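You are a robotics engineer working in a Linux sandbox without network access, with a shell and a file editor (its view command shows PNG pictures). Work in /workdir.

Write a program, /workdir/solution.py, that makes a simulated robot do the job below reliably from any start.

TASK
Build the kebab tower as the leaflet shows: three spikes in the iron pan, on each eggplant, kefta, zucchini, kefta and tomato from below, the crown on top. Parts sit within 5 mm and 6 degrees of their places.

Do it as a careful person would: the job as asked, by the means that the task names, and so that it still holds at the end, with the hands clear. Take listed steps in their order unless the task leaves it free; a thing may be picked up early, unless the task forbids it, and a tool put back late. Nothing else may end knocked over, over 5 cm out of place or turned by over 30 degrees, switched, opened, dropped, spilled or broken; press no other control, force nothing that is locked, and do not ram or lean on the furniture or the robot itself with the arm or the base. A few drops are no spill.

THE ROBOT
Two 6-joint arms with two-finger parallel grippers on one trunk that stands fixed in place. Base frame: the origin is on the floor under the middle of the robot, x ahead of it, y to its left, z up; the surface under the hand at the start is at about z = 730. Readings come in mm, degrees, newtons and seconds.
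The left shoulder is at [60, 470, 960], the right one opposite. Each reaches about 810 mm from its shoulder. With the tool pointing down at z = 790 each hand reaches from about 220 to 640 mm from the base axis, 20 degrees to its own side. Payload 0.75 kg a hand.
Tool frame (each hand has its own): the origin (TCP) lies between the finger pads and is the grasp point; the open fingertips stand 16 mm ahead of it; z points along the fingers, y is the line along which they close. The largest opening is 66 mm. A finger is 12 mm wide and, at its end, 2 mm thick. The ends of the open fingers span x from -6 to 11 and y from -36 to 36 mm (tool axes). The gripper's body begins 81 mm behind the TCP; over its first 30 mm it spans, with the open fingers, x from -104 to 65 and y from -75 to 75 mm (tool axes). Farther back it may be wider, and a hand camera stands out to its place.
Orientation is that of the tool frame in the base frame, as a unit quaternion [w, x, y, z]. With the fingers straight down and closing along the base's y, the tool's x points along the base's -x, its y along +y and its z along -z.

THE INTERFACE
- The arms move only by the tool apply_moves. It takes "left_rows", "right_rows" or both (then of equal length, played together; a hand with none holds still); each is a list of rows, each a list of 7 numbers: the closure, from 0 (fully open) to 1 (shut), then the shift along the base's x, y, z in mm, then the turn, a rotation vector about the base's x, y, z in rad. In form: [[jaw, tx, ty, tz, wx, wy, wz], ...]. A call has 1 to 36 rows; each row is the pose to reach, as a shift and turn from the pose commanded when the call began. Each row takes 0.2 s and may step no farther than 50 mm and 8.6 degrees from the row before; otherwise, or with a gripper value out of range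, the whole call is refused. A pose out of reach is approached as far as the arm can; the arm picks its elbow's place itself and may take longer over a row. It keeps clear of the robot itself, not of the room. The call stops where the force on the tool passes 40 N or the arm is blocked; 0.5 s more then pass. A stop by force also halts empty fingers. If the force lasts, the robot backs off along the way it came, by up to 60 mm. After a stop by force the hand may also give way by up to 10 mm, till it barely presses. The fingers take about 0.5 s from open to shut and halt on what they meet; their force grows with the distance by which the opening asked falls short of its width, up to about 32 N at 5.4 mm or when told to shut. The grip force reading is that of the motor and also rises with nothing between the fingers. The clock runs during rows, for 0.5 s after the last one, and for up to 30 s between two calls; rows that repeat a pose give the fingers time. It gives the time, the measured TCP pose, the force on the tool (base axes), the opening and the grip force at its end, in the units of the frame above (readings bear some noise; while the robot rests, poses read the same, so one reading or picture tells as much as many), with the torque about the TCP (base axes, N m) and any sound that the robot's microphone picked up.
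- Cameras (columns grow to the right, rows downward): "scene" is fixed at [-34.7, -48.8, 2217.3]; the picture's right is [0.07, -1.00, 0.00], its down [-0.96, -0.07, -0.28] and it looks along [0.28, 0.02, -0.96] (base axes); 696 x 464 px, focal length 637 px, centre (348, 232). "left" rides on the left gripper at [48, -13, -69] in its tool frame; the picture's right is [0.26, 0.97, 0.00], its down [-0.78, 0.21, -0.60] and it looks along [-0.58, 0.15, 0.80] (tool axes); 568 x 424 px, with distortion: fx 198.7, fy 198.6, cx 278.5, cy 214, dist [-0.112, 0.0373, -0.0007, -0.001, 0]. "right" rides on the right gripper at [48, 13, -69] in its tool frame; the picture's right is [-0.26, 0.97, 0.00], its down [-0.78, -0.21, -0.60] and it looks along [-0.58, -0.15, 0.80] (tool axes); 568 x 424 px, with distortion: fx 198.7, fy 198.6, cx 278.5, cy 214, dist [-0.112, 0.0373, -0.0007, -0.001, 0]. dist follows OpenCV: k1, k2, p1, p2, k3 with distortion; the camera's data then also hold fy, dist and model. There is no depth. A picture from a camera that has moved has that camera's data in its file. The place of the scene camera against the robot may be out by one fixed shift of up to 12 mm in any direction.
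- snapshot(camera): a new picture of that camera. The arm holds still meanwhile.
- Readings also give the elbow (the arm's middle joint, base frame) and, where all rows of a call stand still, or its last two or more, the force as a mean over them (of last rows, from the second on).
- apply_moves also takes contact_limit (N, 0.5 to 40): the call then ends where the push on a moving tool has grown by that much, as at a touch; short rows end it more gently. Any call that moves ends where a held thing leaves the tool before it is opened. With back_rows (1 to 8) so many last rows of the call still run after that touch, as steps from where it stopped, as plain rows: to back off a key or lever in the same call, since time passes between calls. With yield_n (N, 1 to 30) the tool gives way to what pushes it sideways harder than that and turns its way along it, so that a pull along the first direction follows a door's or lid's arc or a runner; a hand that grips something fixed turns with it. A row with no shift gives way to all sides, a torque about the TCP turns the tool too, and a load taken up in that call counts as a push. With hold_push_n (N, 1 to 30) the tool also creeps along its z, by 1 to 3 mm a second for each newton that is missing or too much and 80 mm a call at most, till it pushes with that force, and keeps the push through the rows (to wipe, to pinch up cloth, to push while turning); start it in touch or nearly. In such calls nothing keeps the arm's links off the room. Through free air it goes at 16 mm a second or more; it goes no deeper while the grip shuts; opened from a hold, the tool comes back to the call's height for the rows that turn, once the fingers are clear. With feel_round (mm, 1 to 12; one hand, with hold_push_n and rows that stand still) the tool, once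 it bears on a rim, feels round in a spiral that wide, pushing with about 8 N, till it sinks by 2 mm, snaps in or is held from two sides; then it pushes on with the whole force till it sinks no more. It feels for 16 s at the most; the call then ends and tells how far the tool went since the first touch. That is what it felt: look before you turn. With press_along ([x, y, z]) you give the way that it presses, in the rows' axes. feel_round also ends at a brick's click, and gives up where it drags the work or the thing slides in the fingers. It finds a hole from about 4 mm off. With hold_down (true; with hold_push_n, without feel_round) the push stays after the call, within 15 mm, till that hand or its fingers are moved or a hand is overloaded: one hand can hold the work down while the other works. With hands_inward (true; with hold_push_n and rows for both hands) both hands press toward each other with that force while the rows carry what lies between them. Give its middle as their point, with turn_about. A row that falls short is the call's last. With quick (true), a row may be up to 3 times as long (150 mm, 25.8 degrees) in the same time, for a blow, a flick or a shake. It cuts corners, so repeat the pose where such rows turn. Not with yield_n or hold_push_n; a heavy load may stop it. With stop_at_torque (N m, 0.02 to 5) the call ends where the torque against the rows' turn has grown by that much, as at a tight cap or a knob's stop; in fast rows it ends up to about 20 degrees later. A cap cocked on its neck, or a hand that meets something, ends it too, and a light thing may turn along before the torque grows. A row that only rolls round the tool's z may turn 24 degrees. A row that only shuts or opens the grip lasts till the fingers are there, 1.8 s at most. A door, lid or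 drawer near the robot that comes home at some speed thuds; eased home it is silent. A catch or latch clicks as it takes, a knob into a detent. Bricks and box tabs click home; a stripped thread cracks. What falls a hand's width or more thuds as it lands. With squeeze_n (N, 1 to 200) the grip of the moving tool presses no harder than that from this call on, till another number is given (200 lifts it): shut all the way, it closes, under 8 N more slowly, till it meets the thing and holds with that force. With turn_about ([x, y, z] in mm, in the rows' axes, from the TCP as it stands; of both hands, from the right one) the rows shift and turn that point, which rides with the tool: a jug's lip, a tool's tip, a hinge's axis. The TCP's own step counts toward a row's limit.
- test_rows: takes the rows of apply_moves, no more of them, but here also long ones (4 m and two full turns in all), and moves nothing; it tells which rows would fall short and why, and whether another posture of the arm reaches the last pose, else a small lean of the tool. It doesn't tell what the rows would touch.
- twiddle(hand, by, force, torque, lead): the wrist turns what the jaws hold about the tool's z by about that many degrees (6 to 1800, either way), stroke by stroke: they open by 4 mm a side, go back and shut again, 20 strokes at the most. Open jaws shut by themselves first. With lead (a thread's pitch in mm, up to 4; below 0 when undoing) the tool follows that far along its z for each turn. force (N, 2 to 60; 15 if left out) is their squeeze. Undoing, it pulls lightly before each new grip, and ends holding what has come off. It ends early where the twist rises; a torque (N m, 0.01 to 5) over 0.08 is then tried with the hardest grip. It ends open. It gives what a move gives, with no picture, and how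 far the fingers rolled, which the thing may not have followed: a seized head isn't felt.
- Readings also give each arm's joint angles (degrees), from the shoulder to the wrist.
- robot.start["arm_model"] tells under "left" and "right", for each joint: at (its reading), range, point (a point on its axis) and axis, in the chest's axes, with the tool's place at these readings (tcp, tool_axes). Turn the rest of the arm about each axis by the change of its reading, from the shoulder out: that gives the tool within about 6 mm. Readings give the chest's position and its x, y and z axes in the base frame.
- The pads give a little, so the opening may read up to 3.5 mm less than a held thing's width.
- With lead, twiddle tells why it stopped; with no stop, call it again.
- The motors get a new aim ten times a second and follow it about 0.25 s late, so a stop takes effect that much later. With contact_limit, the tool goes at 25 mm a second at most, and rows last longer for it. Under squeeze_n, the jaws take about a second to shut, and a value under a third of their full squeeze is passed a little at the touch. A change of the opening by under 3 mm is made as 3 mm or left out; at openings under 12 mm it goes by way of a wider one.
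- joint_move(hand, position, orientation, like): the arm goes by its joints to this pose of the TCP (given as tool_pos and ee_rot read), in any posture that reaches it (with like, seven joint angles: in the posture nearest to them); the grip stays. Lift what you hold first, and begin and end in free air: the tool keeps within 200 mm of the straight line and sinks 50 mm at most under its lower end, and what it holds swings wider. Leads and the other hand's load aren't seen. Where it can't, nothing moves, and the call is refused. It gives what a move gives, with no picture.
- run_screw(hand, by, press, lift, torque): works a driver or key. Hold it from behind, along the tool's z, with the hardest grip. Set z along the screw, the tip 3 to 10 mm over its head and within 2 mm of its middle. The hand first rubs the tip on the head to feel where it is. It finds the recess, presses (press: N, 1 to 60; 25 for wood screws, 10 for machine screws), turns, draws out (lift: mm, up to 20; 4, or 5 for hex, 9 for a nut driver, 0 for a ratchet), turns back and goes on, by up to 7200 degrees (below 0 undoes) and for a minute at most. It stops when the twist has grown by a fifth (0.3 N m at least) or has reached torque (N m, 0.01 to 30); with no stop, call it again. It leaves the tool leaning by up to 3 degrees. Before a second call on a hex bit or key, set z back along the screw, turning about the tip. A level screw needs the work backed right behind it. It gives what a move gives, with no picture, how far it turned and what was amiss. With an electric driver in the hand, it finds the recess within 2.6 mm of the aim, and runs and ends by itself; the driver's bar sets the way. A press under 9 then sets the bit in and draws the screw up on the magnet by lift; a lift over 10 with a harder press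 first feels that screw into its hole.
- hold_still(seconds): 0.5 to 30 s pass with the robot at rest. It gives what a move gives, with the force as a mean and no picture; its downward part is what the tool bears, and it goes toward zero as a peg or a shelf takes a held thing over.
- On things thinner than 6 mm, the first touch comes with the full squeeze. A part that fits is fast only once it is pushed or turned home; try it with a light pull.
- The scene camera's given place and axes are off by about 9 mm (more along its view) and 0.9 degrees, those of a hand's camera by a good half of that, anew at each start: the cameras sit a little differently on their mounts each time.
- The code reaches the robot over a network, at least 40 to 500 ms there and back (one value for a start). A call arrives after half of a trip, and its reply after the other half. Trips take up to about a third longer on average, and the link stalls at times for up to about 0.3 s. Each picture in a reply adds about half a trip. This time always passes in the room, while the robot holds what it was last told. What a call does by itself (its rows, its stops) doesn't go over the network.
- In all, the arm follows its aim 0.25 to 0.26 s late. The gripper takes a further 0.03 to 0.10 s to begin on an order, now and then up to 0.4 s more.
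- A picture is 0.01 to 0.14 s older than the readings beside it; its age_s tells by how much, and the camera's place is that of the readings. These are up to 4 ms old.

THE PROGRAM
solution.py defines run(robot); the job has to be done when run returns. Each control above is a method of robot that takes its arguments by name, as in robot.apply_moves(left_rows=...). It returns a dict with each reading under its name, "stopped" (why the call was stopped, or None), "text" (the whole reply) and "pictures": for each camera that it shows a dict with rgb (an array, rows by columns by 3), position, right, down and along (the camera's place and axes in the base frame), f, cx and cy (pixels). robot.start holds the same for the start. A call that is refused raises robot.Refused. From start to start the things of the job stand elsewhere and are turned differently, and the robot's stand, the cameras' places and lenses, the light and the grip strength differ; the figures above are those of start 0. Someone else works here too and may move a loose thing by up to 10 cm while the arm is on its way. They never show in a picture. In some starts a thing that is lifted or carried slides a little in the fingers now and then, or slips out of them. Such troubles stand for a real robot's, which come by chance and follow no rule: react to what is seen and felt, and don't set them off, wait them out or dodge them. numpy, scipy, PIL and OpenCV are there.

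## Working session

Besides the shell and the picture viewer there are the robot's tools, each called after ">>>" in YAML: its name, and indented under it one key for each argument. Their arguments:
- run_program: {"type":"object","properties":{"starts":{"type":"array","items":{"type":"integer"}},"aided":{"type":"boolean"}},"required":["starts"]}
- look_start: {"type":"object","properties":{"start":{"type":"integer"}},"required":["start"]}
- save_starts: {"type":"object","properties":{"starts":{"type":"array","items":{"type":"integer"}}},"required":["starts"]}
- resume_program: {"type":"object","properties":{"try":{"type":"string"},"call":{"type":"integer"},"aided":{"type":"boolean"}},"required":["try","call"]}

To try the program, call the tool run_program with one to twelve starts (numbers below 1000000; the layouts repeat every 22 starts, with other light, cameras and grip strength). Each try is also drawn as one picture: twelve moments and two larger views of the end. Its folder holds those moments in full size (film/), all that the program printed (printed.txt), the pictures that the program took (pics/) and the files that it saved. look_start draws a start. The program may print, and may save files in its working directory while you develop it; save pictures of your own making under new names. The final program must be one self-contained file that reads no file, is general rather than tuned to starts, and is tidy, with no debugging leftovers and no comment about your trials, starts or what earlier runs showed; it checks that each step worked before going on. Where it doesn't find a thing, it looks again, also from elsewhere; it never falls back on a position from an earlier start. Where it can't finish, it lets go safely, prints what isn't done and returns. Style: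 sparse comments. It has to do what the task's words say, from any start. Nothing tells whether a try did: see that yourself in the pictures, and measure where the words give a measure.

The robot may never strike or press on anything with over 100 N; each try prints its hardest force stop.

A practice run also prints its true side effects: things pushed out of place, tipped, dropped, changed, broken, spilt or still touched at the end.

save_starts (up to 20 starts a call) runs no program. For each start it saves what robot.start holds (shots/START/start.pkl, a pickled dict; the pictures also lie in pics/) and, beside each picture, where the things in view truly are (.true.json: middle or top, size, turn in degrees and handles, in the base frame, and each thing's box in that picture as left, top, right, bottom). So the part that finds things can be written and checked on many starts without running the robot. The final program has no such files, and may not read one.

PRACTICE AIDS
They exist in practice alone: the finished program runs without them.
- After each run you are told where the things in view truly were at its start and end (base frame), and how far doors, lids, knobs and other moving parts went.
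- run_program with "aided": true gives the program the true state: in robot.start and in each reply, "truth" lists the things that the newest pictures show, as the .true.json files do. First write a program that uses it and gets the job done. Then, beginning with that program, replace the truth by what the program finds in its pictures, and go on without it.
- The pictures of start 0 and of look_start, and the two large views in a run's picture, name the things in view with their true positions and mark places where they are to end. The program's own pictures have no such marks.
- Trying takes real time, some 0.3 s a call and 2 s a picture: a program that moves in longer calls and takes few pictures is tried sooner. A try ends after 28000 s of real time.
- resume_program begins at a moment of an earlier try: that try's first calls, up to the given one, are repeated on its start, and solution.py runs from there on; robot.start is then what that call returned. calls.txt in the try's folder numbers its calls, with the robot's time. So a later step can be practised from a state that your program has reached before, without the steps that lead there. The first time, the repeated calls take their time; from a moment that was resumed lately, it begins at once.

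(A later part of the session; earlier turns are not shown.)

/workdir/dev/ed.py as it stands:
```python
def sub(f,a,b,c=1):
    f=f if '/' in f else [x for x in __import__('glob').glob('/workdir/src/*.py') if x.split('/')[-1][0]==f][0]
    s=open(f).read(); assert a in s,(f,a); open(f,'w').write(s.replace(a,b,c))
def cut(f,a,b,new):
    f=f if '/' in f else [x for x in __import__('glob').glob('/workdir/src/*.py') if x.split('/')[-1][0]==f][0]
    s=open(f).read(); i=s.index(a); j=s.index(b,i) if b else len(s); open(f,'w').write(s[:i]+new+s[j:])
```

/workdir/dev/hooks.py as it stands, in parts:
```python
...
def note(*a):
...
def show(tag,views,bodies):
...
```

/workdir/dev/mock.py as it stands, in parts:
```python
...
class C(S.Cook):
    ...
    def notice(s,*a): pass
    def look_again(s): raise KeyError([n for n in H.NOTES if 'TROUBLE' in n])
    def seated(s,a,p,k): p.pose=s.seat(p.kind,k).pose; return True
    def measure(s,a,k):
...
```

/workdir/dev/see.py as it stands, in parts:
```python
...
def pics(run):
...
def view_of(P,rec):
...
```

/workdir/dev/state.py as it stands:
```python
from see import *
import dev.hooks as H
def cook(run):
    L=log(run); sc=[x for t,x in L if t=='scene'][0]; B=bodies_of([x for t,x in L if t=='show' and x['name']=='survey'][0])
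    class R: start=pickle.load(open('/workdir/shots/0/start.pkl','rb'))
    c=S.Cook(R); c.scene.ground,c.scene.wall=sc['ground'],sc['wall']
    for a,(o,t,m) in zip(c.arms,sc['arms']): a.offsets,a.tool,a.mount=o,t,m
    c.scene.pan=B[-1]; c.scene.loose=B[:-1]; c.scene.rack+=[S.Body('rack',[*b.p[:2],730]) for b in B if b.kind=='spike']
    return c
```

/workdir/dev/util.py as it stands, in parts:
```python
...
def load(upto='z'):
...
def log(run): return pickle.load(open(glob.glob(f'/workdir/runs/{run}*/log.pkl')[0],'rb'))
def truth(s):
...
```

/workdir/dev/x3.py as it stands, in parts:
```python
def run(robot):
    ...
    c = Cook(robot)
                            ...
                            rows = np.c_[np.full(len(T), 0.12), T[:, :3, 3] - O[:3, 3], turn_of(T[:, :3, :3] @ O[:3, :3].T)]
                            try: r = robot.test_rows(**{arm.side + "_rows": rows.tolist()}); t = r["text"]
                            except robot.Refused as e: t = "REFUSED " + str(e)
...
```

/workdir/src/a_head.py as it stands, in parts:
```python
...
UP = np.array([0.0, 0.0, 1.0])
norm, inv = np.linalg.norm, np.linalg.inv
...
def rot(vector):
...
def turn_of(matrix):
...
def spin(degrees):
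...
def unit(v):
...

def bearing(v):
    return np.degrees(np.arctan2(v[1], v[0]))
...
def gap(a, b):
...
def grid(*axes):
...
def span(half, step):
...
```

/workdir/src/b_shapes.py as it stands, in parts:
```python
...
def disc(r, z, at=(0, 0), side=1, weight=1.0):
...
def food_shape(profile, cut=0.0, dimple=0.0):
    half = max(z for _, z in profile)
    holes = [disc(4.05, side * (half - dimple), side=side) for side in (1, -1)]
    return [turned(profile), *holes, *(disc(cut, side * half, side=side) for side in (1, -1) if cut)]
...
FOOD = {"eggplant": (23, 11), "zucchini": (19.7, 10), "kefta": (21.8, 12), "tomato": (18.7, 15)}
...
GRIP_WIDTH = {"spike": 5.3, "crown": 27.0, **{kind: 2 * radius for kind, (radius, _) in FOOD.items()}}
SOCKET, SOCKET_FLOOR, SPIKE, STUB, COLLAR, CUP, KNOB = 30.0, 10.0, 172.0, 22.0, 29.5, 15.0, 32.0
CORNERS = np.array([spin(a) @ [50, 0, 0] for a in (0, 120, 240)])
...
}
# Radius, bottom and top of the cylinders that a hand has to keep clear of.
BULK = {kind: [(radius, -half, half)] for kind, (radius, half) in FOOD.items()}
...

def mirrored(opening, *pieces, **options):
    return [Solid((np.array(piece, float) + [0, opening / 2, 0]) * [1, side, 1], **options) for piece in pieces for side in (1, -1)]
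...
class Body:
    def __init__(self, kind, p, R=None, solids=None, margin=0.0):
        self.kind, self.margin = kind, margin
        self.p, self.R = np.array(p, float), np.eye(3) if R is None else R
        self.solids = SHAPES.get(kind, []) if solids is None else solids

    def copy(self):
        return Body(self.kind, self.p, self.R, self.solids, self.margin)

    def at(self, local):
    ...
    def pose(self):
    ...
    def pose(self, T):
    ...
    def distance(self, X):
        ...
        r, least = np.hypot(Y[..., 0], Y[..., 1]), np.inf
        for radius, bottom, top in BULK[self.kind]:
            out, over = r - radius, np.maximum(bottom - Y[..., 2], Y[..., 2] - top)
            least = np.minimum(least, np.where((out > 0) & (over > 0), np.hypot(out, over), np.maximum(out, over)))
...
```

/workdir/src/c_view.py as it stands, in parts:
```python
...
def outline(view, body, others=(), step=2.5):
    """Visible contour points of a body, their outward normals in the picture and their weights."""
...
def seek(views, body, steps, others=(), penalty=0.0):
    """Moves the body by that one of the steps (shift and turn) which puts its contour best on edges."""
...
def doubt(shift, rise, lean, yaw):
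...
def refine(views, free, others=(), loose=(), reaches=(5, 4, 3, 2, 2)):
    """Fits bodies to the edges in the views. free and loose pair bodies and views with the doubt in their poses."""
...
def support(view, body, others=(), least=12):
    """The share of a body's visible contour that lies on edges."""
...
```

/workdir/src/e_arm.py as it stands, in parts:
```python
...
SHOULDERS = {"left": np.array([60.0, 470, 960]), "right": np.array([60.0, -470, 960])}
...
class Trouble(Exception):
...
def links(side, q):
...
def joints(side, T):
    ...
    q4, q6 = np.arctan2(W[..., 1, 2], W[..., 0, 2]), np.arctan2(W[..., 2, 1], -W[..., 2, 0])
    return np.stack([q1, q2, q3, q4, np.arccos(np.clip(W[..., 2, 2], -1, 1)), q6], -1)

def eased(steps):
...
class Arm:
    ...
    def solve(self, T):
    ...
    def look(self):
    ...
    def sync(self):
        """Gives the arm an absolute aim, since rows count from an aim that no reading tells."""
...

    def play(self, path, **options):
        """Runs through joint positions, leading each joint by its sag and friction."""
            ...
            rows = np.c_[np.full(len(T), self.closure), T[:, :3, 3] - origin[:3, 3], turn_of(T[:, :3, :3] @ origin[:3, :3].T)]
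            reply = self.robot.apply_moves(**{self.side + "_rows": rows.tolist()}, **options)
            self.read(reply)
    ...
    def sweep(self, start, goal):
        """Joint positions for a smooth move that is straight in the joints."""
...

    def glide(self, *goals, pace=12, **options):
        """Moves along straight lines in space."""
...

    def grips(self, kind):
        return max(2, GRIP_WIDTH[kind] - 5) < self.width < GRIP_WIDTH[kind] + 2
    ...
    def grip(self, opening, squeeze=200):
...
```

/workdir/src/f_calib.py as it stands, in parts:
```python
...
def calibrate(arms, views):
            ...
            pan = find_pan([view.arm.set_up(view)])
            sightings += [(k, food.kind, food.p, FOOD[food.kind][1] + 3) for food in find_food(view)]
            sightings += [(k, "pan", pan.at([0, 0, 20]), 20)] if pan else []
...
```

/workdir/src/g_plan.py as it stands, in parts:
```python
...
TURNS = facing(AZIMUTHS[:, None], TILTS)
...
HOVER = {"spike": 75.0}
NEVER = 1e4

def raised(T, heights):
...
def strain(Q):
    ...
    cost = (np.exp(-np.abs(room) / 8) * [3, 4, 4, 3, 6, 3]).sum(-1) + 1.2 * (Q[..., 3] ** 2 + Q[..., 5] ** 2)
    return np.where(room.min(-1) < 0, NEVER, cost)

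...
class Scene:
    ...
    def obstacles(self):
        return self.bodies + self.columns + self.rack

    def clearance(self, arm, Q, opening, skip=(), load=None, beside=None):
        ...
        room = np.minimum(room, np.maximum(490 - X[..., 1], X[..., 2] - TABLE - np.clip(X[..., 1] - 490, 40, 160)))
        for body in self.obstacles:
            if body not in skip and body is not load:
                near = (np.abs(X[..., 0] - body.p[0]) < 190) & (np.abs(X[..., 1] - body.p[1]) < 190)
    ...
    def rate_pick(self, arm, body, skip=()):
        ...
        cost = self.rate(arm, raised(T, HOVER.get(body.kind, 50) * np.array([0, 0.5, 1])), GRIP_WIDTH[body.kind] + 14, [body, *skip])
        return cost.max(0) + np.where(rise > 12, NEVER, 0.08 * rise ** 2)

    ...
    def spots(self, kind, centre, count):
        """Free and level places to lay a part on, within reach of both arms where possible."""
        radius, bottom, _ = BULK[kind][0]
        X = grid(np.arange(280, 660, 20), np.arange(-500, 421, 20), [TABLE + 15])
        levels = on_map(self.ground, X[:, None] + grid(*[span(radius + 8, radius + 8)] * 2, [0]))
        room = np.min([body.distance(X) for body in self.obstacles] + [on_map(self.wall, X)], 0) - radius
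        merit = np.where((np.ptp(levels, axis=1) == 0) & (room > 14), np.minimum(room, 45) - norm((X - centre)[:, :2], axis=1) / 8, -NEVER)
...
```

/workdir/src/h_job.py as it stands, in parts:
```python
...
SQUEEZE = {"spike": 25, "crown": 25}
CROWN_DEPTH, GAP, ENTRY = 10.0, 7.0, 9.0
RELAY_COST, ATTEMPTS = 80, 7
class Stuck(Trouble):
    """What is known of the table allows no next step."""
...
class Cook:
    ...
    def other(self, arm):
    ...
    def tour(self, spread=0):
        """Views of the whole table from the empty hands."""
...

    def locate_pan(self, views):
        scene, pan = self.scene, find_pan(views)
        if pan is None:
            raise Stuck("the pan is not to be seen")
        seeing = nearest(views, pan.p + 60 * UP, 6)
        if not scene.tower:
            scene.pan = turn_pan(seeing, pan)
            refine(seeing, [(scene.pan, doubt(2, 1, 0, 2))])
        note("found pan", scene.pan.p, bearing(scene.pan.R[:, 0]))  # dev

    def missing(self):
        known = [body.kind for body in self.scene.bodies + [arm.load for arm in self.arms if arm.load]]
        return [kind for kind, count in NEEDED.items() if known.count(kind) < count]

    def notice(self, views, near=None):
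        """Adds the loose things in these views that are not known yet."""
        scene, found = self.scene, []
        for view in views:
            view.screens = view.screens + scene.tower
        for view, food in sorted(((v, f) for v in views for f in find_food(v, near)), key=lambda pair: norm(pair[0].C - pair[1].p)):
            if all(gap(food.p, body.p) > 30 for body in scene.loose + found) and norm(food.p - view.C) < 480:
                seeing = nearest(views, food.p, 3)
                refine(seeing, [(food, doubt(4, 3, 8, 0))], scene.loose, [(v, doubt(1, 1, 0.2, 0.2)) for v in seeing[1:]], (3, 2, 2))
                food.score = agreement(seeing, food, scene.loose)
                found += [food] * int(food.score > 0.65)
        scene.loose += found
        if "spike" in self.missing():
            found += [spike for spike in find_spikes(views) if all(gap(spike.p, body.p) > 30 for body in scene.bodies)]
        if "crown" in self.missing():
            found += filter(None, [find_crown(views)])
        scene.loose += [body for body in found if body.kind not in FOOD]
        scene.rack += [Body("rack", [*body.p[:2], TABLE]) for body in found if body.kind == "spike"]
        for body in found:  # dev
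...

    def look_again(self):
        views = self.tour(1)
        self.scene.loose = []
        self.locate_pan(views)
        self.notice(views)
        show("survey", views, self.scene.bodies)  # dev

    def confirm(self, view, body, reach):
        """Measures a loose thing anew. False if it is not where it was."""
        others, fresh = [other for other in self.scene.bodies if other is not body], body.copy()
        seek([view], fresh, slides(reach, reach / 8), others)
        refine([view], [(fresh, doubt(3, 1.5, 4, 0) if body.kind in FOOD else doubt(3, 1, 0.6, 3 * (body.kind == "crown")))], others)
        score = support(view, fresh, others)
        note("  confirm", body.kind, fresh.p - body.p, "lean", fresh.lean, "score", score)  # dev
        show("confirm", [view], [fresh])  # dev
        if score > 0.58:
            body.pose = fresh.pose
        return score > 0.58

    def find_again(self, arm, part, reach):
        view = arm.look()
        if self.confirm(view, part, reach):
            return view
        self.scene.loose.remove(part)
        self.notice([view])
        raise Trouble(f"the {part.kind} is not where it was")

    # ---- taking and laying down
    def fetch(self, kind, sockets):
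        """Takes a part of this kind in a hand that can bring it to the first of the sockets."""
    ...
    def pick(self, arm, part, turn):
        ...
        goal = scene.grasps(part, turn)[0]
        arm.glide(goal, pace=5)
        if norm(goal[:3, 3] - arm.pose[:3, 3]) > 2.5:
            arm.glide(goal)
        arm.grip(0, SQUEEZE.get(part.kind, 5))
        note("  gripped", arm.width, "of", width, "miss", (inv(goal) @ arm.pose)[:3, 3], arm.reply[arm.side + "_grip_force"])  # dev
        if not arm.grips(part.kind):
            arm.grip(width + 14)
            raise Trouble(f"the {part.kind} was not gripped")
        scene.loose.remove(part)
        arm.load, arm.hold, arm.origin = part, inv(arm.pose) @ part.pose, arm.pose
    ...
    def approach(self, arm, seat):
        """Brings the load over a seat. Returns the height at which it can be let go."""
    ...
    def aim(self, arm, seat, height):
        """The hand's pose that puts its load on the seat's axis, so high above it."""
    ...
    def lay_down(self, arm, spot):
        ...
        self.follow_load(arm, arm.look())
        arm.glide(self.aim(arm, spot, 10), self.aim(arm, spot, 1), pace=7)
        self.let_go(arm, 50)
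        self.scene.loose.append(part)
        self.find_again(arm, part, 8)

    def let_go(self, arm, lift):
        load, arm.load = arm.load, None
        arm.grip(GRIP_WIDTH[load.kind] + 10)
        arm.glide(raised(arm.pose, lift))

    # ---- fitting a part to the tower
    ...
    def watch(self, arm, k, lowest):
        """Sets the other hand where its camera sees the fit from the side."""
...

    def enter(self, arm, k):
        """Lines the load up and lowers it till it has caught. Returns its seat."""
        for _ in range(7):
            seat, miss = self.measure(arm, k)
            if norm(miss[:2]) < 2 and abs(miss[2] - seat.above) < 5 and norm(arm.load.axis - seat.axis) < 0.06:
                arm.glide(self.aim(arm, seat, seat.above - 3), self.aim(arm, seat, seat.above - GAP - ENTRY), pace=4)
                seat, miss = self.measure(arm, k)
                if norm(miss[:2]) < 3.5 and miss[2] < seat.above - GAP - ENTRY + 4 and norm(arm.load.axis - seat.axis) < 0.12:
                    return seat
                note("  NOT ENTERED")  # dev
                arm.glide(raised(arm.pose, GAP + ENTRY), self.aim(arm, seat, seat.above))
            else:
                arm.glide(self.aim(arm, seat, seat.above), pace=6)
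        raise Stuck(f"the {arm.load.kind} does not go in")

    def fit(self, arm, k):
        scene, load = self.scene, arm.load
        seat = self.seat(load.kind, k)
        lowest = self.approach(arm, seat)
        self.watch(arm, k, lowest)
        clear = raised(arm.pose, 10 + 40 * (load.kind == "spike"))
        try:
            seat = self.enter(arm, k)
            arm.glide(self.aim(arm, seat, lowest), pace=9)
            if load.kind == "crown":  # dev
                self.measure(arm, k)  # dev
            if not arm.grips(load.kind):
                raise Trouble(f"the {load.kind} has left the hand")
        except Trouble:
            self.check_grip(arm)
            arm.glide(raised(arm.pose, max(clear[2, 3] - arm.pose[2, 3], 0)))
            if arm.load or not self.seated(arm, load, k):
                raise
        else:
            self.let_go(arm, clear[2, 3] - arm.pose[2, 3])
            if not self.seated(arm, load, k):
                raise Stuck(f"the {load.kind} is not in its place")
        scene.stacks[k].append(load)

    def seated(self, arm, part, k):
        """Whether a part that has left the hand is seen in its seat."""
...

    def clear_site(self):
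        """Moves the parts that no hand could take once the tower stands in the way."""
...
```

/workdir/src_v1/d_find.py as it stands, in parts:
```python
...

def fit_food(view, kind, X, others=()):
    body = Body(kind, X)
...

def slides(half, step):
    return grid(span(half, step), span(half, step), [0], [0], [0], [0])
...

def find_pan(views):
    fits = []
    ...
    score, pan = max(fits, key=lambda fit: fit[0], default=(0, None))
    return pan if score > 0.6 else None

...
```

```bash
cd /workdir && p(){ awk -v a=$2 -v b=$3 '{c=substr($1,3)+0} c>=a&&c<=b' runs/$1/notes.txt | grep -v "found" | cut -c1-${4:-150}; }; p 012_start4 366 372; p 012_start6 431 440 170 | grep -v "in hand"; p 012_start1 170 173 | grep miss;  p 012_start7 186 193 | grep miss; python3 dev/see.py 012_start5 p89,p90,p116 60 3.5 3
```

```text
[c367 p169 55s]   in hand 2 [13.04 -0.26 24.86] [ 0.16  0.09 -0.31] lean 1.09 score 0.9 width 39.0
[c367 p169 55s]   measure side shift [-0.15 -0.84  2.12] base moved [-0.69 -0.33 -0.16] lean 0.77 0.36 scores [0.93 0.97 0.97 0.93]
[c367 p169 55s]   miss [  0.39  -0.49 106.88] above 83.5 force [12.9, 10.7, 1.9]
[c368 p169 55s] STOPPED right stopped in row 5 (right hand): the held thing left the tool; the commanded pose is now the measured one time: 735.3
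[c369 p169 55s] LOST kefta [556.01   6.93 951.51]
[c431 p200 68s]   measure side shift [-1.14 -0.5  -0.73] base moved [-0.54 -0.04  0.03] lean 0.41 1.18 scores [0.9  1.   0.73 0.82]
[c431 p200 68s]   miss [-1.31  0.73 55.57] above 59.5 force [-6.4, -4.7, -1.7]
[c434 p202 68s]   measure side shift [-1.11 -0.48 -0.75] base moved [0.15 0.03 0.02] lean 0.38 1.17 scores [0.93 1.   0.85 0.85]
[c434 p202 68s]   miss [ 0.38  1.9  52.34] above 59.5 force [9.2, 6.0, 0.8]
[c434 p202 68s]   NOT ENTERED
[c437 p204 68s]   measure side shift [-0.85 -0.59  0.23] base moved [-0.24 -0.69  0.02] lean 1.26 1.33 scores [0.89 1.   1.   0.83]
[c437 p204 68s]   miss [-1.82  0.29 56.92] above 59.5 force [-6.5, -5.9, -1.6]
[c440 p206 68s]   measure side shift [-0.86 -0.59  0.23] base moved [-0.06 -0.3  -0.  ] lean 1.41 1.44 scores [0.93 1.   0.75 0.89]
[c440 p206 68s]   miss [-1.01  1.02 48.12] above 59.5 force [11.9, 9.7, 1.0]
[c440 p206 68s]   NOT ENTERED
[c170 p76 33s]   miss [  0.3   -0.13 149.83] above 149.5 force [7.1, -12.3, 0.1]
[c173 p78 33s]   miss [ -3.73   0.41 131.12] above 149.5 force [-2.8, 5.6, 0.4]
[c187 p85 34s]   miss [ -1.61  -1.45 118.31] above 127.5 force [10.7, 9.1, -0.4]
[c190 p87 34s]   miss [  0.09   0.48 128.33] above 127.5 force [13.9, 11.9, 1.1]
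[c193 p89 34s]   miss [  0.99   0.6  116.91] above 127.5 force [11.8, 9.4, 1.7]
```

View /workdir/v/a.png

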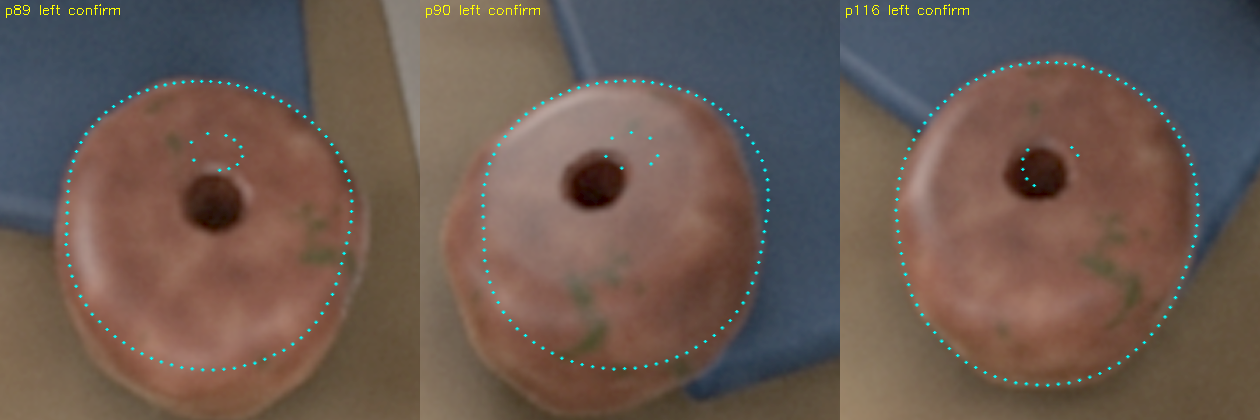

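```bash
cd /workdir && python3 - <<'E'
import sys,re; sys.path.insert(0,'/workdir/dev')
from util import *
S=load(); d=np.degrees
for run,a,b in (('012_start6',423,442),('012_start7',181,194),('012_start0',339,346)):
  for t,x in log(run):
    if t=='play' and a<=x['call']<=b and x['load']:
        A,B=S.links(x['side'],x['q'])[0],S.links(x['side'],x['goal'])[0]
        print(x['call'],'dz',round((A-B)[2,3],1),'goal',d(x['goal'][1:3]),'total',d(x['total'][1:3]),'way',d(x['way'][1:3]),'err',d(x['q']-x['goal'])[1:3],'cmd-goal',d(x['command']-x['goal'])[1:3])
for s in range(8):
    x=[x for t,x in log(f'012_start{s}') if t=='show' and x['name']=='survey'][0]
    for t in truth(s):
        if t['name'][:3] in('egg','kef','zuc','sma','ste','iro') and t['centre'][1]<470:
            g=min(S.gap(T[:3,3],np.array(t['centre'])) for k,T in x['bodies'])
            if g>9: print(s,t['name'],t['centre'],round(g))
    print(s,len(x['bodies']),end='; ')
E
```

```text
423 dz -0.6 goal [ 30.94 101.  ] total [-5.94 -0.08] way [-2.23 -0.18] err [ 0.26 -0.36] cmd-goal [-1.98 -0.76]
425 dz -1.8 goal [46.15 40.37] total [ 14.96 -60.27] way [  7.29 -11.64] err [ 0.2  -0.09] cmd-goal [-0.46 -0.89]
429 dz -3.7 goal [46.49 41.29] total [0.14 1.  ] way [0.14 1.  ] err [ 0.47 -0.27] cmd-goal [-0.46 -0.11]
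432 dz 8.9 goal [48.25 40.83] total [ 1.28 -0.19] way [-0.18  1.97] err [-0.25 -1.13] cmd-goal [-2.44 -0.11]
435 dz -2.4 goal [49.01 36.29] total [ 1.01 -3.41] way [ 0.68 -0.48] err [-0.04  0.48] cmd-goal [-0.47 -0.1 ]
438 dz 4.6 goal [49.34 38.6 ] total [0.37 1.83] way [-0.29  2.17] err [-0.24 -0.39] cmd-goal [-2.45 -0.1 ]
441 dz -2.0 goal [49.72 34.87] total [ 0.62 -3.34] way [ 0.23 -0.3 ] err [-0.21  0.76] cmd-goal [-0.47 -0.1 ]
181 dz -0.4 goal [33.11 99.71] total [-6.06  0.27] way [-2.29 -0.05] err [0.03 0.06] cmd-goal [-2.01 -0.75]
184 dz -17.4 goal [56.72 23.37] total [ 23.58 -76.41] way [ 4.65 -8.81] err [ 2.16 -1.38] cmd-goal [-0.5  -0.94]
188 dz 1.2 goal [52.52 33.76] total [-6.35 11.78] way [-6.35 11.78] err [-0.13  0.02] cmd-goal [-2.52 -0.16]
191 dz 5.5 goal [54.21 33.06] total [ 1.81 -0.72] way [-0.22  2.05] err [-0.39 -0.16] cmd-goal [-2.54 -0.16]
194 dz 1.9 goal [55.14 28.08] total [ 1.33 -4.83] way [ 0.82 -1.55] err [-0.45  0.62] cmd-goal [-0.49 -0.95]
339 dz -0.6 goal [53.46 34.3 ] total [-0.8   3.05] way [-0.8   3.05] err [-0.04  0.15] cmd-goal [-2.54 -0.16]
342 dz 6.0 goal [54.18 35.81] total [0.76 1.36] way [-0.09  1.81] err [-0.16 -0.77] cmd-goal [-2.54 -0.16]
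345 dz -5.5 goal [54.84 31.36] total [ 0.83 -3.68] way [ 0.56 -0.86] err [0.03 0.81] cmd-goal [-0.49 -0.16]
0 20; 1 20; 2 20; 3 20; 4 20; 5 20; 6 20; 7 kefta patty [520.0, -494.0, 742.0] 9
7 20; 
```

```bash
cd /workdir && python3 - <<'E'
import sys; sys.path.insert(0,'/workdir/dev')
from ed import *
# shapes
sub('b','holes = [disc(4.05, side * (half - dimple), side=side) for side in (1, -1)]','holes = [disc(4.05, side * (half - dimple), side=side, weight=2) for side in (1, -1)]')
cut('b','# Radius, bottom and top','def mirrored','''# Outer radius, bottom, top and bore of the cylinders that a hand has to keep clear of.
BULK = {kind: [(radius, -half, half, 0)] for kind, (radius, half) in FOOD.items()}
BULK.update(spike=[(3, 0, SPIKE, 0), (11, STUB, COLLAR, 0)], pan=[(96, 0, 22, 86)], socket=[(12, 0, SOCKET, 0)],
            crown=[(61, 0, CUP, 0), (14, 0, 37, 0)], skewer=[(23, 0, 130, 0), (3, 0, SOCKET_FLOOR + SPIKE, 0)],
            rack=[(32, 0, 26, 0)], column=[(100, -400, 40, 0)])


''')
sub('b','''        for radius, bottom, top in BULK[self.kind]:
            out, over = r - radius, np.maximum(bottom - Y[..., 2], Y[..., 2] - top)''','''        for radius, bottom, top, bore in BULK[self.kind]:
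            out, over = np.maximum(r - radius, bore - r if bore else -radius), np.maximum(bottom - Y[..., 2], Y[..., 2] - top)''')
sub('a','''def bearing(v):''','''def leaning(axis):
    """The smallest turn that takes the upright to this axis."""
    return rot(unit(np.cross(UP, axis)) * np.arccos(np.clip(axis[2], -1, 1)))


def bearing(v):''')
cut('d','def fit_food(','def slides(','''def fit_food(views, food, reach, others=(), thorough=True):
    """Fits food that lies flat, leans on something or stands on its rim, and scores the fit."""
    radius, half = FOOD[food.kind]
    leans = [UP] + [spin(a) @ [0.28, 0, 0.96] for a in range(0, 360, 60)]
    rims = [spin(a) @ [1, 0, 0] for a in range(0, 180, 30)]
    sight, fits = views[0].C - food.p, []
    for axes in ([food.axis], leans, rims)[:3 if thorough else 1]:
        for axis in axes:
            rise = (radius - half) * (int(abs(axis[2]) < 0.5) - int(food.lean > 60))
            fresh = Body(food.kind, food.p + sight * rise / max(sight[2], 0.4 * norm(sight)), leaning(axis))
            seek(views, fresh, slides(reach, reach / 7), others)
            refine(views, [(fresh, doubt(5, 3, 7, 7))], others, [(view, doubt(1, 1, 0.2, 0.2)) for view in views[1:]])
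            fresh.R = leaning(fresh.axis * np.copysign(1, fresh.axis @ (food.axis if fresh.lean > 60 else UP)))
            fresh.score = agreement(views, fresh, others)
            fits.append((fresh.score - 0.04 * (fresh.lean > 30) - 0.02 * (len(fits) > 0), fresh))
        if max(score for score, _ in fits) > 0.86:
            break
    return max(fits, key=lambda fit: fit[0])[1]


def find_food(view, near=None, known=(), thorough=True):
    fits = []
    for kind, X in food_marks(view):
        if (near is None or gap(X, near) < 140) and all(gap(X, body.p) > 20 for body in known):
            food = fit_food([view], Body(kind, X), 10, known, False)
            if food_kind(view, food, known) == kind:
                fits.append(fit_food([view], food, 10, known) if thorough and 0.25 < food.score < 0.86 else food)
    found = []
    for food in sorted(fits, key=lambda food: -food.score):
        if food.score > 0.55 and food_kind(view, food, known) == food.kind and all(gap(food.p, other.p) > 30 for other in found):
            found.append(food)
    return found


''')
sub('f','for food in find_food(view)]','for food in find_food(view, thorough=False)]')
sub('d','def find_pan(views):','def find_pan(views, least=0.6):')
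sub('d','return pan if score > 0.6 else None','return pan if score > least else None')
# arm
sub('e','''    def grips(self, kind):''','''    def poise(self, goal, beyond=None):
        """Comes down to a near pose with a run-up that makes the big joints slide, and goes on straight beyond it."""
        if not self.synced:
            self.sync()
        end = self.solve(goal)
        start = end - np.radians([0, 0.8, 0.8, 0, 0, 0])
        onward = [] if beyond is None else [self.line(goal, beyond, 4)]
        self.play(np.vstack([self.sweep(self.q, start), start + np.outer(eased(4), end - start), *onward]))

    def grips(self, kind):''')
cut('e','    def glide(','    def poise(','''    def line(self, start, goal, pace):
        """Joint positions for a smooth move that is straight in space."""
        shift, turn = goal[:3, 3] - start[:3, 3], turn_of(goal[:3, :3] @ start[:3, :3].T)
        share = eased(int(max(norm(shift) / pace, np.degrees(norm(turn)) / 2.5)) + 2)[:, None]
        return self.solve(pose(start[:3, 3] + share * shift, rot(share * turn) @ start[:3, :3]))

    def glide(self, *goals, pace=12):
        if not self.synced:
            self.sync()
        self.play(np.vstack([self.line(start, goal, pace) for start, goal in zip([self.pose, *goals], goals)]))

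''')
sub('e','def play(self, path, **options):','def play(self, path):')
sub('e','rows.tolist()}, **options)','rows.tolist()})')
sub('e','''    return np.stack([q1, q2, q3, q4,''','''    return np.stack([q1, q2, q3, q4,''')
# plan
sub('g','''    return np.where(room.min(-1) < 0, NEVER, cost)''','''    return np.where(room.min(-1) < 0, NEVER, cost + 40 * np.exp(-np.abs(room[..., 2]) / 9) + 12 * np.exp(-np.abs(room).min(-1) / 2))''')
sub('g','''        return self.bodies + self.columns + self.rack''','''        sockets = [Body("socket", self.pan.at(corner)) for corner in CORNERS] if self.pan else []
        return self.bodies + self.columns + self.rack + sockets''')
sub('g','''        for body in self.obstacles:
            if body not in skip and body is not load:''','''        room = np.minimum(room, np.hypot(np.maximum(X[..., 0] - STAND[0], 0), np.maximum(X[..., 2] - STAND[1], 0)))
        for body in self.obstacles:
            if body not in skip and body is not load:''')
sub('g','NEVER = 1e4','STAND = (186.0, 833.0)  # front and top of the space that the robot keeps free round its own stand\nNEVER = 1e4')
sub('g','radius, bottom, _ = BULK[kind][0]','radius, bottom = BULK[kind][0][:2]')
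sub('g','''        room = np.min([body.distance(X) for body in self.obstacles] + [on_map(self.wall, X)], 0) - radius''','''        room = np.min([body.distance(X) for body in self.obstacles] + [on_map(self.wall, X), norm(X - self.pan.p, axis=1) - 96], 0) - radius''')
# job
sub('h','CROWN_DEPTH, GAP, ENTRY = 10.0, 7.0, 9.0','CROWN_DEPTH, GAP, ENTRY = 12.0, 7.0, 9.0')
cut('h','    def locate_pan(','    def missing(','''    def locate_pan(self, views):
        """Finds the pan, and with it what has been built on it."""
        scene = self.scene
        if scene.tower and agreement(nearest(views, scene.pan.at(60 * UP)), scene.pan, scene.tower) > 0.5:
            return
        pan = find_pan(views, 0.5 if scene.tower else 0.6)
        if pan is None:
            raise Stuck("the pan is not to be seen")
        seeing = nearest(views, pan.at(60 * UP), 6)
        if scene.tower:
            def moved(yaw):
                return pose(np.r_[pan.p[:2], scene.pan.p[2]], spin(yaw) @ scene.pan.R) @ inv(scene.pan.pose)

            def merit(yaw):
                tower = [body.copy(moved(yaw)) for body in scene.tower]
                return sum(agreement(seeing[:3], body, tower) for body in tower) - abs(yaw) / 400

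            shift = moved(max(range(-60, 61, 2), key=merit))
            for body in [*scene.tower, scene.pan]:
                body.pose = shift @ body.pose
        else:
            scene.pan = turn_pan(seeing, pan)
            refine(seeing, [(scene.pan, doubt(2, 1, 0, 2))])
        note("found pan", scene.pan.p, bearing(scene.pan.R[:, 0]))  # dev

''')
sub('b','''    def copy(self):
        return Body(self.kind, self.p, self.R, self.solids, self.margin)''','''    def copy(self, move=np.eye(4)):
        return Body(self.kind, move[:3] @ [*self.p, 1], move[:3, :3] @ self.R, self.solids, self.margin)''')
cut('h','        for view, food in sorted(((v, f)','        scene.loose += found','''        for view, food in sorted(((v, f) for v in views for f in find_food(v, near, scene.loose, len(views) == 1)), key=lambda pair: norm(pair[0].C - pair[1].p)):
            if all(gap(food.p, body.p) > 30 for body in scene.loose + found) and norm(food.p - view.C) < 480:
                food = fit_food(nearest(views, food.p, 3) or [view], food, 4, scene.loose)
                found += [food] * int(food.score > 0.62 and all(gap(food.p, body.p) > 30 for body in scene.loose + found))
''')
sub('h','''        scene.loose += found
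        if "spike"''','''        scene.loose += found
        if len(views) > 1 and set(FOOD) & set(self.missing()):
            for view in views:
                extra = [food for food in find_food(view, near, scene.loose) if food.score > 0.72 and food.kind in self.missing()]
                scene.loose += extra
                found += extra
        if "spike"''')
cut('h','    def look_again(','    def find_again(','''    def look_again(self):
        views = self.tour(1)
        self.scene.loose = []
        self.locate_pan(views)
        self.notice(views)
        show("survey", views, self.scene.bodies)  # dev
        return views

    def confirm(self, view, body, reach):
        """Measures a loose thing anew. False if it is not where it was."""
        others, fresh = [other for other in self.scene.bodies if other is not body], body.copy()
        if len(outline(view, body, others)[0]) < 20:
            return False
        if body.kind in FOOD:
            fresh = fit_food([view], body, reach, others)
        else:
            seek([view], fresh, slides(reach, reach / 8), others)
            refine([view], [(fresh, doubt(3, 1, 0.6, 3 * (body.kind == "crown")))], others)
        score = support(view, fresh, others)
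        note("  confirm", body.kind, fresh.p - body.p, "lean", fresh.lean, "score", score)  # dev
        show("confirm", [view], [fresh])  # dev
        if score < 0.58 or body.kind in FOOD and food_kind(view, fresh, others) not in (None, body.kind) and score < 0.8:
            return False
        body.pose = fresh.pose
        return True

''')
sub('h','''        arm.glide(goal, pace=5)
        if norm(goal[:3, 3] - arm.pose[:3, 3]) > 2.5:
            arm.glide(goal)
''','''        for within in (2.5, 3.5, 4.5):
            arm.poise(goal)
            if norm(goal[:3, 3] - arm.pose[:3, 3]) < within:
                break
        else:
            part.shunned.append(turn)
            raise Trouble(f"the hand does not get down to the {part.kind}")
''')
sub('b','''        self.kind, self.margin = kind, margin
''','''        self.kind, self.margin, self.shunned = kind, margin, []
''')
sub('g','''        return cost.max(0) + np.where(rise > 12, NEVER, 0.08 * rise ** 2)''','''        tried = sum(30 * np.exp(-((TURNS - turn) ** 2).sum((-1, -2)) / 0.3) for turn in body.shunned)
        return cost.max(0) + np.where(rise > 12, NEVER, 0.08 * rise ** 2) + tried''')
sub('h','''            arm.grip(width + 14)
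            raise Trouble(f"the {part.kind} was not gripped")''','''            arm.grip(width + 14)
            part.shunned.append(turn)
            raise Trouble(f"the {part.kind} was not gripped")''')
sub('h','''        arm.glide(self.aim(arm, spot, 10), self.aim(arm, spot, 1), pace=7)
''','''        arm.glide(self.aim(arm, spot, 16))
        arm.poise(self.aim(arm, spot, 1))
''')
cut('h','    def enter(','    def clear_site(','''    def enter(self, arm, k):
        """Lines the load up and lowers it till it has caught. Returns its seat."""
        seat, miss = self.measure(arm, k)
        for _ in range(6):
            if norm(miss[:2]) < 2.5 and -5 < miss[2] - seat.above < 12 and norm(arm.load.axis - seat.axis) < 0.06:
                arm.poise(self.aim(arm, seat, seat.above - 2), self.aim(arm, seat, seat.above - GAP - ENTRY))
                seat, miss = self.measure(arm, k)
                if norm(miss[:2]) < 4 and miss[2] < seat.above - GAP - 4.5 and norm(arm.load.axis - seat.axis) < 0.12:
                    return seat
                note("  NOT ENTERED")  # dev
                arm.glide(raised(arm.pose, GAP + ENTRY + 5))
            arm.poise(self.aim(arm, seat, seat.above))
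            seat, miss = self.measure(arm, k)
        raise Stuck(f"the {arm.load.kind} does not go in")

    def fit(self, arm, k):
        load = arm.load
        lowest = self.approach(arm, self.seat(load.kind, k))
        self.watch(arm, k, lowest)
        clear = arm.pose[2, 3] + {"spike": 45, "crown": 25}.get(load.kind, 5)
        try:
            arm.glide(self.aim(arm, self.enter(arm, k), lowest), pace=9)
            arm.grip(GRIP_WIDTH[load.kind] + 10)
            arm.load = None
        finally:
            self.check_grip(arm)
            arm.glide(raised(arm.pose, max(clear - arm.pose[2, 3], 0)))
        own, side = arm.look(), self.other(arm).look()
        side.screens += own.screens
        if not self.seated([own, side], load.kind, k):
            raise Stuck(f"the {load.kind} is not seen in its place")

    def seated(self, views, kind, k):
        """Whether a part is seen in its seat. If so, it now counts to the tower."""
        scene, seat = self.scene, self.seat(kind, k)
        part = Body(kind, seat.p, seat.R)
        seek(views, part, grid(span(3, 1), span(3, 1), span(5, 1), [0], [0], [0]), scene.bodies, 0.01)
        refine(views, [(part, doubt(2, 3, 2, 2 * (kind == "crown")))], scene.bodies, [(view, doubt(1, 1, 0.2, 0.2)) for view in views[1:]], (3, 2, 2))
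        scores = np.array([support(view, part, scene.bodies) for view in views])
        note("  PLACED", kind, part.p - seat.p, part.lean, scores, [food_kind(v, part, scene.bodies) for v in views])  # dev
        show("placed", views, [part] + scene.stacks[k])  # dev
        coloured = kind not in FOOD or any(food_kind(view, part, scene.bodies) == kind for view in views)
        if scores.max() < (0.62 if coloured else 0.85) or gap(part.p, seat.p) > 6 or abs(part.p[2] - seat.p[2]) > 8 or part.lean > 7:
            return False
        part.pose = pose(np.r_[part.p[:2], seat.p[2]], part.R) if kind == "spike" else seat.pose
        scene.stacks[k].append(part)
        return True

    # ---- the whole

    def check_grip(self, arm):
        """Forgets a load that has slipped out."""
        if arm.load:
            arm.grip(0, SQUEEZE.get(arm.load.kind, 5))
            if not arm.grips(arm.load.kind):
                note("LOST", arm.load.kind, arm.load.p)  # dev
                arm.grip(GRIP_WIDTH[arm.load.kind] + 10)
                arm.load = None

    def set_aside(self, arm):
        """Lays the load on a free spot near by."""
        for spot in self.scene.spots(arm.load.kind, (SHOULDERS[arm.side] + [800, 0, 0]) * [0.45, 0.35, 1], 8):
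            with suppress(Stuck):
                return self.lay_down(arm, spot)

    def recover(self, kind, k, stuck):
        """Takes stock after a mishap. True if the part turns out to be in its seat."""
        for arm in self.arms:
            self.check_grip(arm)
            if stuck and arm.load and arm.load.kind != "spike":
                self.set_aside(arm)
        if stuck or kind in self.missing():
            views = self.look_again()
            for view in views:
                view.screens = view.screens[:1]
            return kind in self.missing() and self.seated(nearest(views, self.seat(kind, k).p, 3) or views, kind, k)

    def add(self, kind, sockets):
        """Fits one part to the first of the sockets, trying anew after a mishap."""
        last = None
        for _ in range(ATTEMPTS):
            try:
                if last and self.recover(kind, sockets[0], isinstance(last, Stuck)):
                    return
                holder = next((arm for arm in self.arms if arm.load), None)
                return self.fit(holder or self.fetch(kind, sockets), sockets[0])
            except Trouble as trouble:
                print(f"Trying again: {trouble}.")
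                note("TROUBLE", trouble)  # dev
                last = trouble
                self.stucks = getattr(self, "stucks", 0) + isinstance(last, Stuck)  # dev
                if self.stucks > 3: break  # dev
        raise Trouble(f"the {kind} could not be fitted")

''')
sub('h','''        self.let_go(arm, 50)
        self.scene.loose.append(part)
        self.find_again(arm, part, 8)

    def let_go(self, arm, lift):
        load, arm.load = arm.load, None
        arm.grip(GRIP_WIDTH[load.kind] + 10)
        arm.glide(raised(arm.pose, lift))
''','''        arm.grip(GRIP_WIDTH[part.kind] + 12)
        arm.load, part.shunned = None, []
        part.R = spin(bearing(part.R[:, 0]) * (part.kind == "crown"))
        self.scene.loose.append(part)
        arm.glide(raised(arm.pose, 50))
        self.find_again(arm, part, 8)
''')
sub('/workdir/dev/mock.py',"    def seated(s,a,p,k): p.pose=s.seat(p.kind,k).pose; return True","    def seated(s,v,kind,k): t=s.seat(kind,k); s.scene.stacks[k].append(S.Body(kind,t.p,t.R)); return True")
E
cat > dev/t19.py <<'E'
from state import *
for run in sys.argv[1:]:
    c=cook(run); P=pics(run); x=[x for t,x in log(run) if t=='show' and x['name']=='survey'][0]
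    V=[view_of(P,r) for r in x['views']]; c.scene.loose=[]; c.scene.rack=[]; H.NOTES.clear(); t=time.time()
    c.locate_pan(V); c.notice(V); print(run,round(time.time()-t),c.missing(),len(c.scene.loose),end=' ')
    T=truth(int(run.split('start')[1]))
    for b in c.scene.loose:
        t=min(T,key=lambda t:S.gap(np.array(t['centre']),b.p)); e=b.p-t['centre']
        if b.kind in S.FOOD and (b.lean>6 or b.score<0.85 or 7<S.norm(e)<25): print('|',b.kind[:3],b.p.round(),round(b.lean),round(b.score,2),e.round() if S.norm(e)<25 else '',end='')
    print()
E
(python3 dev/t19.py 012_start0 012_start2 012_start4 012_start6 > /tmp/a0.txt 2>&1 & python3 dev/t19.py 012_start1 012_start3 012_start5 012_start7 >/tmp/a1.txt 2>&1; wait); cat /tmp/a0.txt /tmp/a1.txt
(python3 dev/mock.py 0 2 4 6 8 10 12 14 16 18 > /tmp/m0.txt 2>&1 &  python3 dev/mock.py 1 3 5 7 9 11 13 15 17 19 > /tmp/m1.txt 2>&1; wait); cat /tmp/m0.txt /tmp/m1.txt | cut -d'[' -f1,2 | cut -c1-100
```

```text
012_start0 7 [] 19 | kef [ 293. -131.  746.] 17 1.0 [0. 1. 0.]| egg [305. 397. 745.] 13 0.97 [ 2.  1. -1.]| tom [284. 224. 743.] 7 1.0 
012_start2 7 [] 19 | kef [ 486. -368.  747.] 19 1.0 [ 5.  2. -0.]| kef [ 401. -383.  746.] 15 0.98 [5. 1. 0.]| kef [ 301. -271.  748.] 21 1.0 [ 4.  2. -0.]| kef [ 488. -269.  747.] 18 0.96 [ 4.  2. -0.]
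012_start4 7 [] 19 | egg [293. 129. 744.] 9 1.0 [ 1. -0.  0.]| zuc [446. 397. 742.] 16 0.99 [ 3. -0. -3.]| kef [ 637. -188.  743.] 6 0.82 [-0. -2.  1.]
012_start6 7 [] 19 | kef [ 536. -464.  742.] 1 1.0 [6. 5. 0.]| egg [306. 293. 745.] 13 0.98 [-2.  1. -1.]| kef [ 293. -462.  747.] 12 0.99 [6. 3. 2.]| kef [ 548. -555.  743.] 1 1.0 [6. 5. 1.]
012_start1 7 [] 19 | kef [ 703. -240.  743.] 2 0.95 [-8. -2.  1.]
012_start3 7 [] 19 | kef [ 352. -253.  748.] 18 0.97 [5. 4. 0.]| tom [372. 456. 745.] 7 1.0 
012_start5 7 [] 19 | kef [ 284. -137.  746.] 11 0.92 [ 2.  1. -1.]
012_start7 7 [] 19 | kef [ 494. -402.  749.] 2 1.0 [-7. -5. -1.]| zuc [366. 346. 743.] 14 0.95 [ 1. -5. -1.]| tom [323. 204. 744.] 8 1.0 | kef [ 477. -203.  750.] 1 1.0 [-6. -6.  0.]| kef [ 511. -498.  741.] 1 1.0 [-9. -4. -1.]| egg [620. 247. 747.] 15 0.97 [ 1. -8.  0.]| kef [ 673. -186.  742.] 1 0.93 [-6. -6.  0.]
0 ok relays 0 rows 2675 t 48 [0, 0, 0, 5, 29, 29, 66, 17, 17, 41, 17, 17, 38, 16, 16, 15, 15, 15, 0]
2 ok relays 0 rows 2654 t 34 [0, 0, 0, 77, 29, 29, 66, 17, 17, 29, 17, 17, 16, 16, 16, 15, 15, 15, 0
4 ok relays 0 rows 2595 t 31 [0, 0, 0, 101, 29, 29, 78, 17, 17, 54, 17, 17, 38, 16, 16, 15, 15, 15, 
6 ok relays 1 rows 2936 t 54 [0, 0, 0, 0, 17, 29, 29, 41, 17, 17, 17, 17, 66, 16, 16, 16, 15, 15, 15
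8 ok relays 0 rows 2592 t 48 [0, 0, 0, 89, 29, 29, 41, 17, 17, 41, 17, 17, 16, 16, 16, 15, 15, 15, 0
10 ok relays 0 rows 2735 t 53 [0, 0, 0, 77, 29, 29, 54, 17, 17, 29, 17, 17, 16, 16, 16, 15, 15, 15, 
12 ok relays 0 rows 2691 t 34 [0, 0, 0, 89, 29, 29, 78, 17, 17, 41, 17, 17, 38, 16, 16, 15, 15, 15, 
14 ok relays 0 rows 2688 t 31 [0, 0, 0, 101, 29, 5, 66, 17, 17, 54, 17, 54, 16, 16, 16, 15, 15, 15, 
16 ok relays 0 rows 2671 t 56 [0, 0, 0, 29, 29, 29, 41, 17, 17, 17, 17, 17, 16, 16, 16, 15, 15, 15, 
18 ok relays 0 rows 2754 t 36 [0, 0, 0, 29, 77, 29, 29, 17, 17, 17, 17, 17, 16, 16, 16, 15, 15, 15, 
1 ok relays 0 rows 2660 t 42 [0, 0, 0, 77, 29, 29, 54, 17, 17, 29, 17, 17, 16, 16, 16, 15, 15, 15, 0
3 ok relays 0 rows 2598 t 33 [0, 0, 0, 113, 29, 29, 78, 17, 17, 66, 17, 29, 38, 16, 16, 15, 15, 15, 
5 ok relays 0 rows 2639 t 38 [0, 0, 0, 101, 29, 29, 78, 17, 17, 66, 17, 17, 38, 16, 16, 15, 15, 15, 
7 ok relays 0 rows 2579 t 35 [0, 0, 0, 113, 29, 29, 78, 17, 17, 66, 17, 17, 16, 16, 16, 15, 15, 15, 
9 ok relays 0 rows 2561 t 63 [0, 0, 0, 29, 29, 29, 41, 17, 17, 29, 17, 17, 16, 16, 16, 15, 15, 15, 0
11 ok relays 0 rows 2697 t 58 [0, 0, 0, 29, 29, 29, 41, 17, 17, 17, 17, 17, 16, 16, 16, 15, 15, 15, 
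13 ok relays 0 rows 2679 t 28 [0, 0, 0, 101, 29, 29, 66, 17, 17, 54, 17, 17, 27, 16, 16, 15, 15, 15,
15 ok relays 0 rows 2725 t 25 [0, 0, 0, 101, 29, 17, 66, 17, 17, 41, 17, 41, 16, 16, 16, 15, 15, 15,
17 ok relays 2 rows 2786 t 26 [0, 0, 0, 113, 29, 17, 78, 17, 17, 66, 17, 0, 17, 38, 16, 16, 15, 15, 
19 ok relays 0 rows 2679 t 63 [0, 0, 0, 77, 29, 29, 41, 17, 17, 17, 17, 54, 16, 16, 16, 15, 15, 15, 
```

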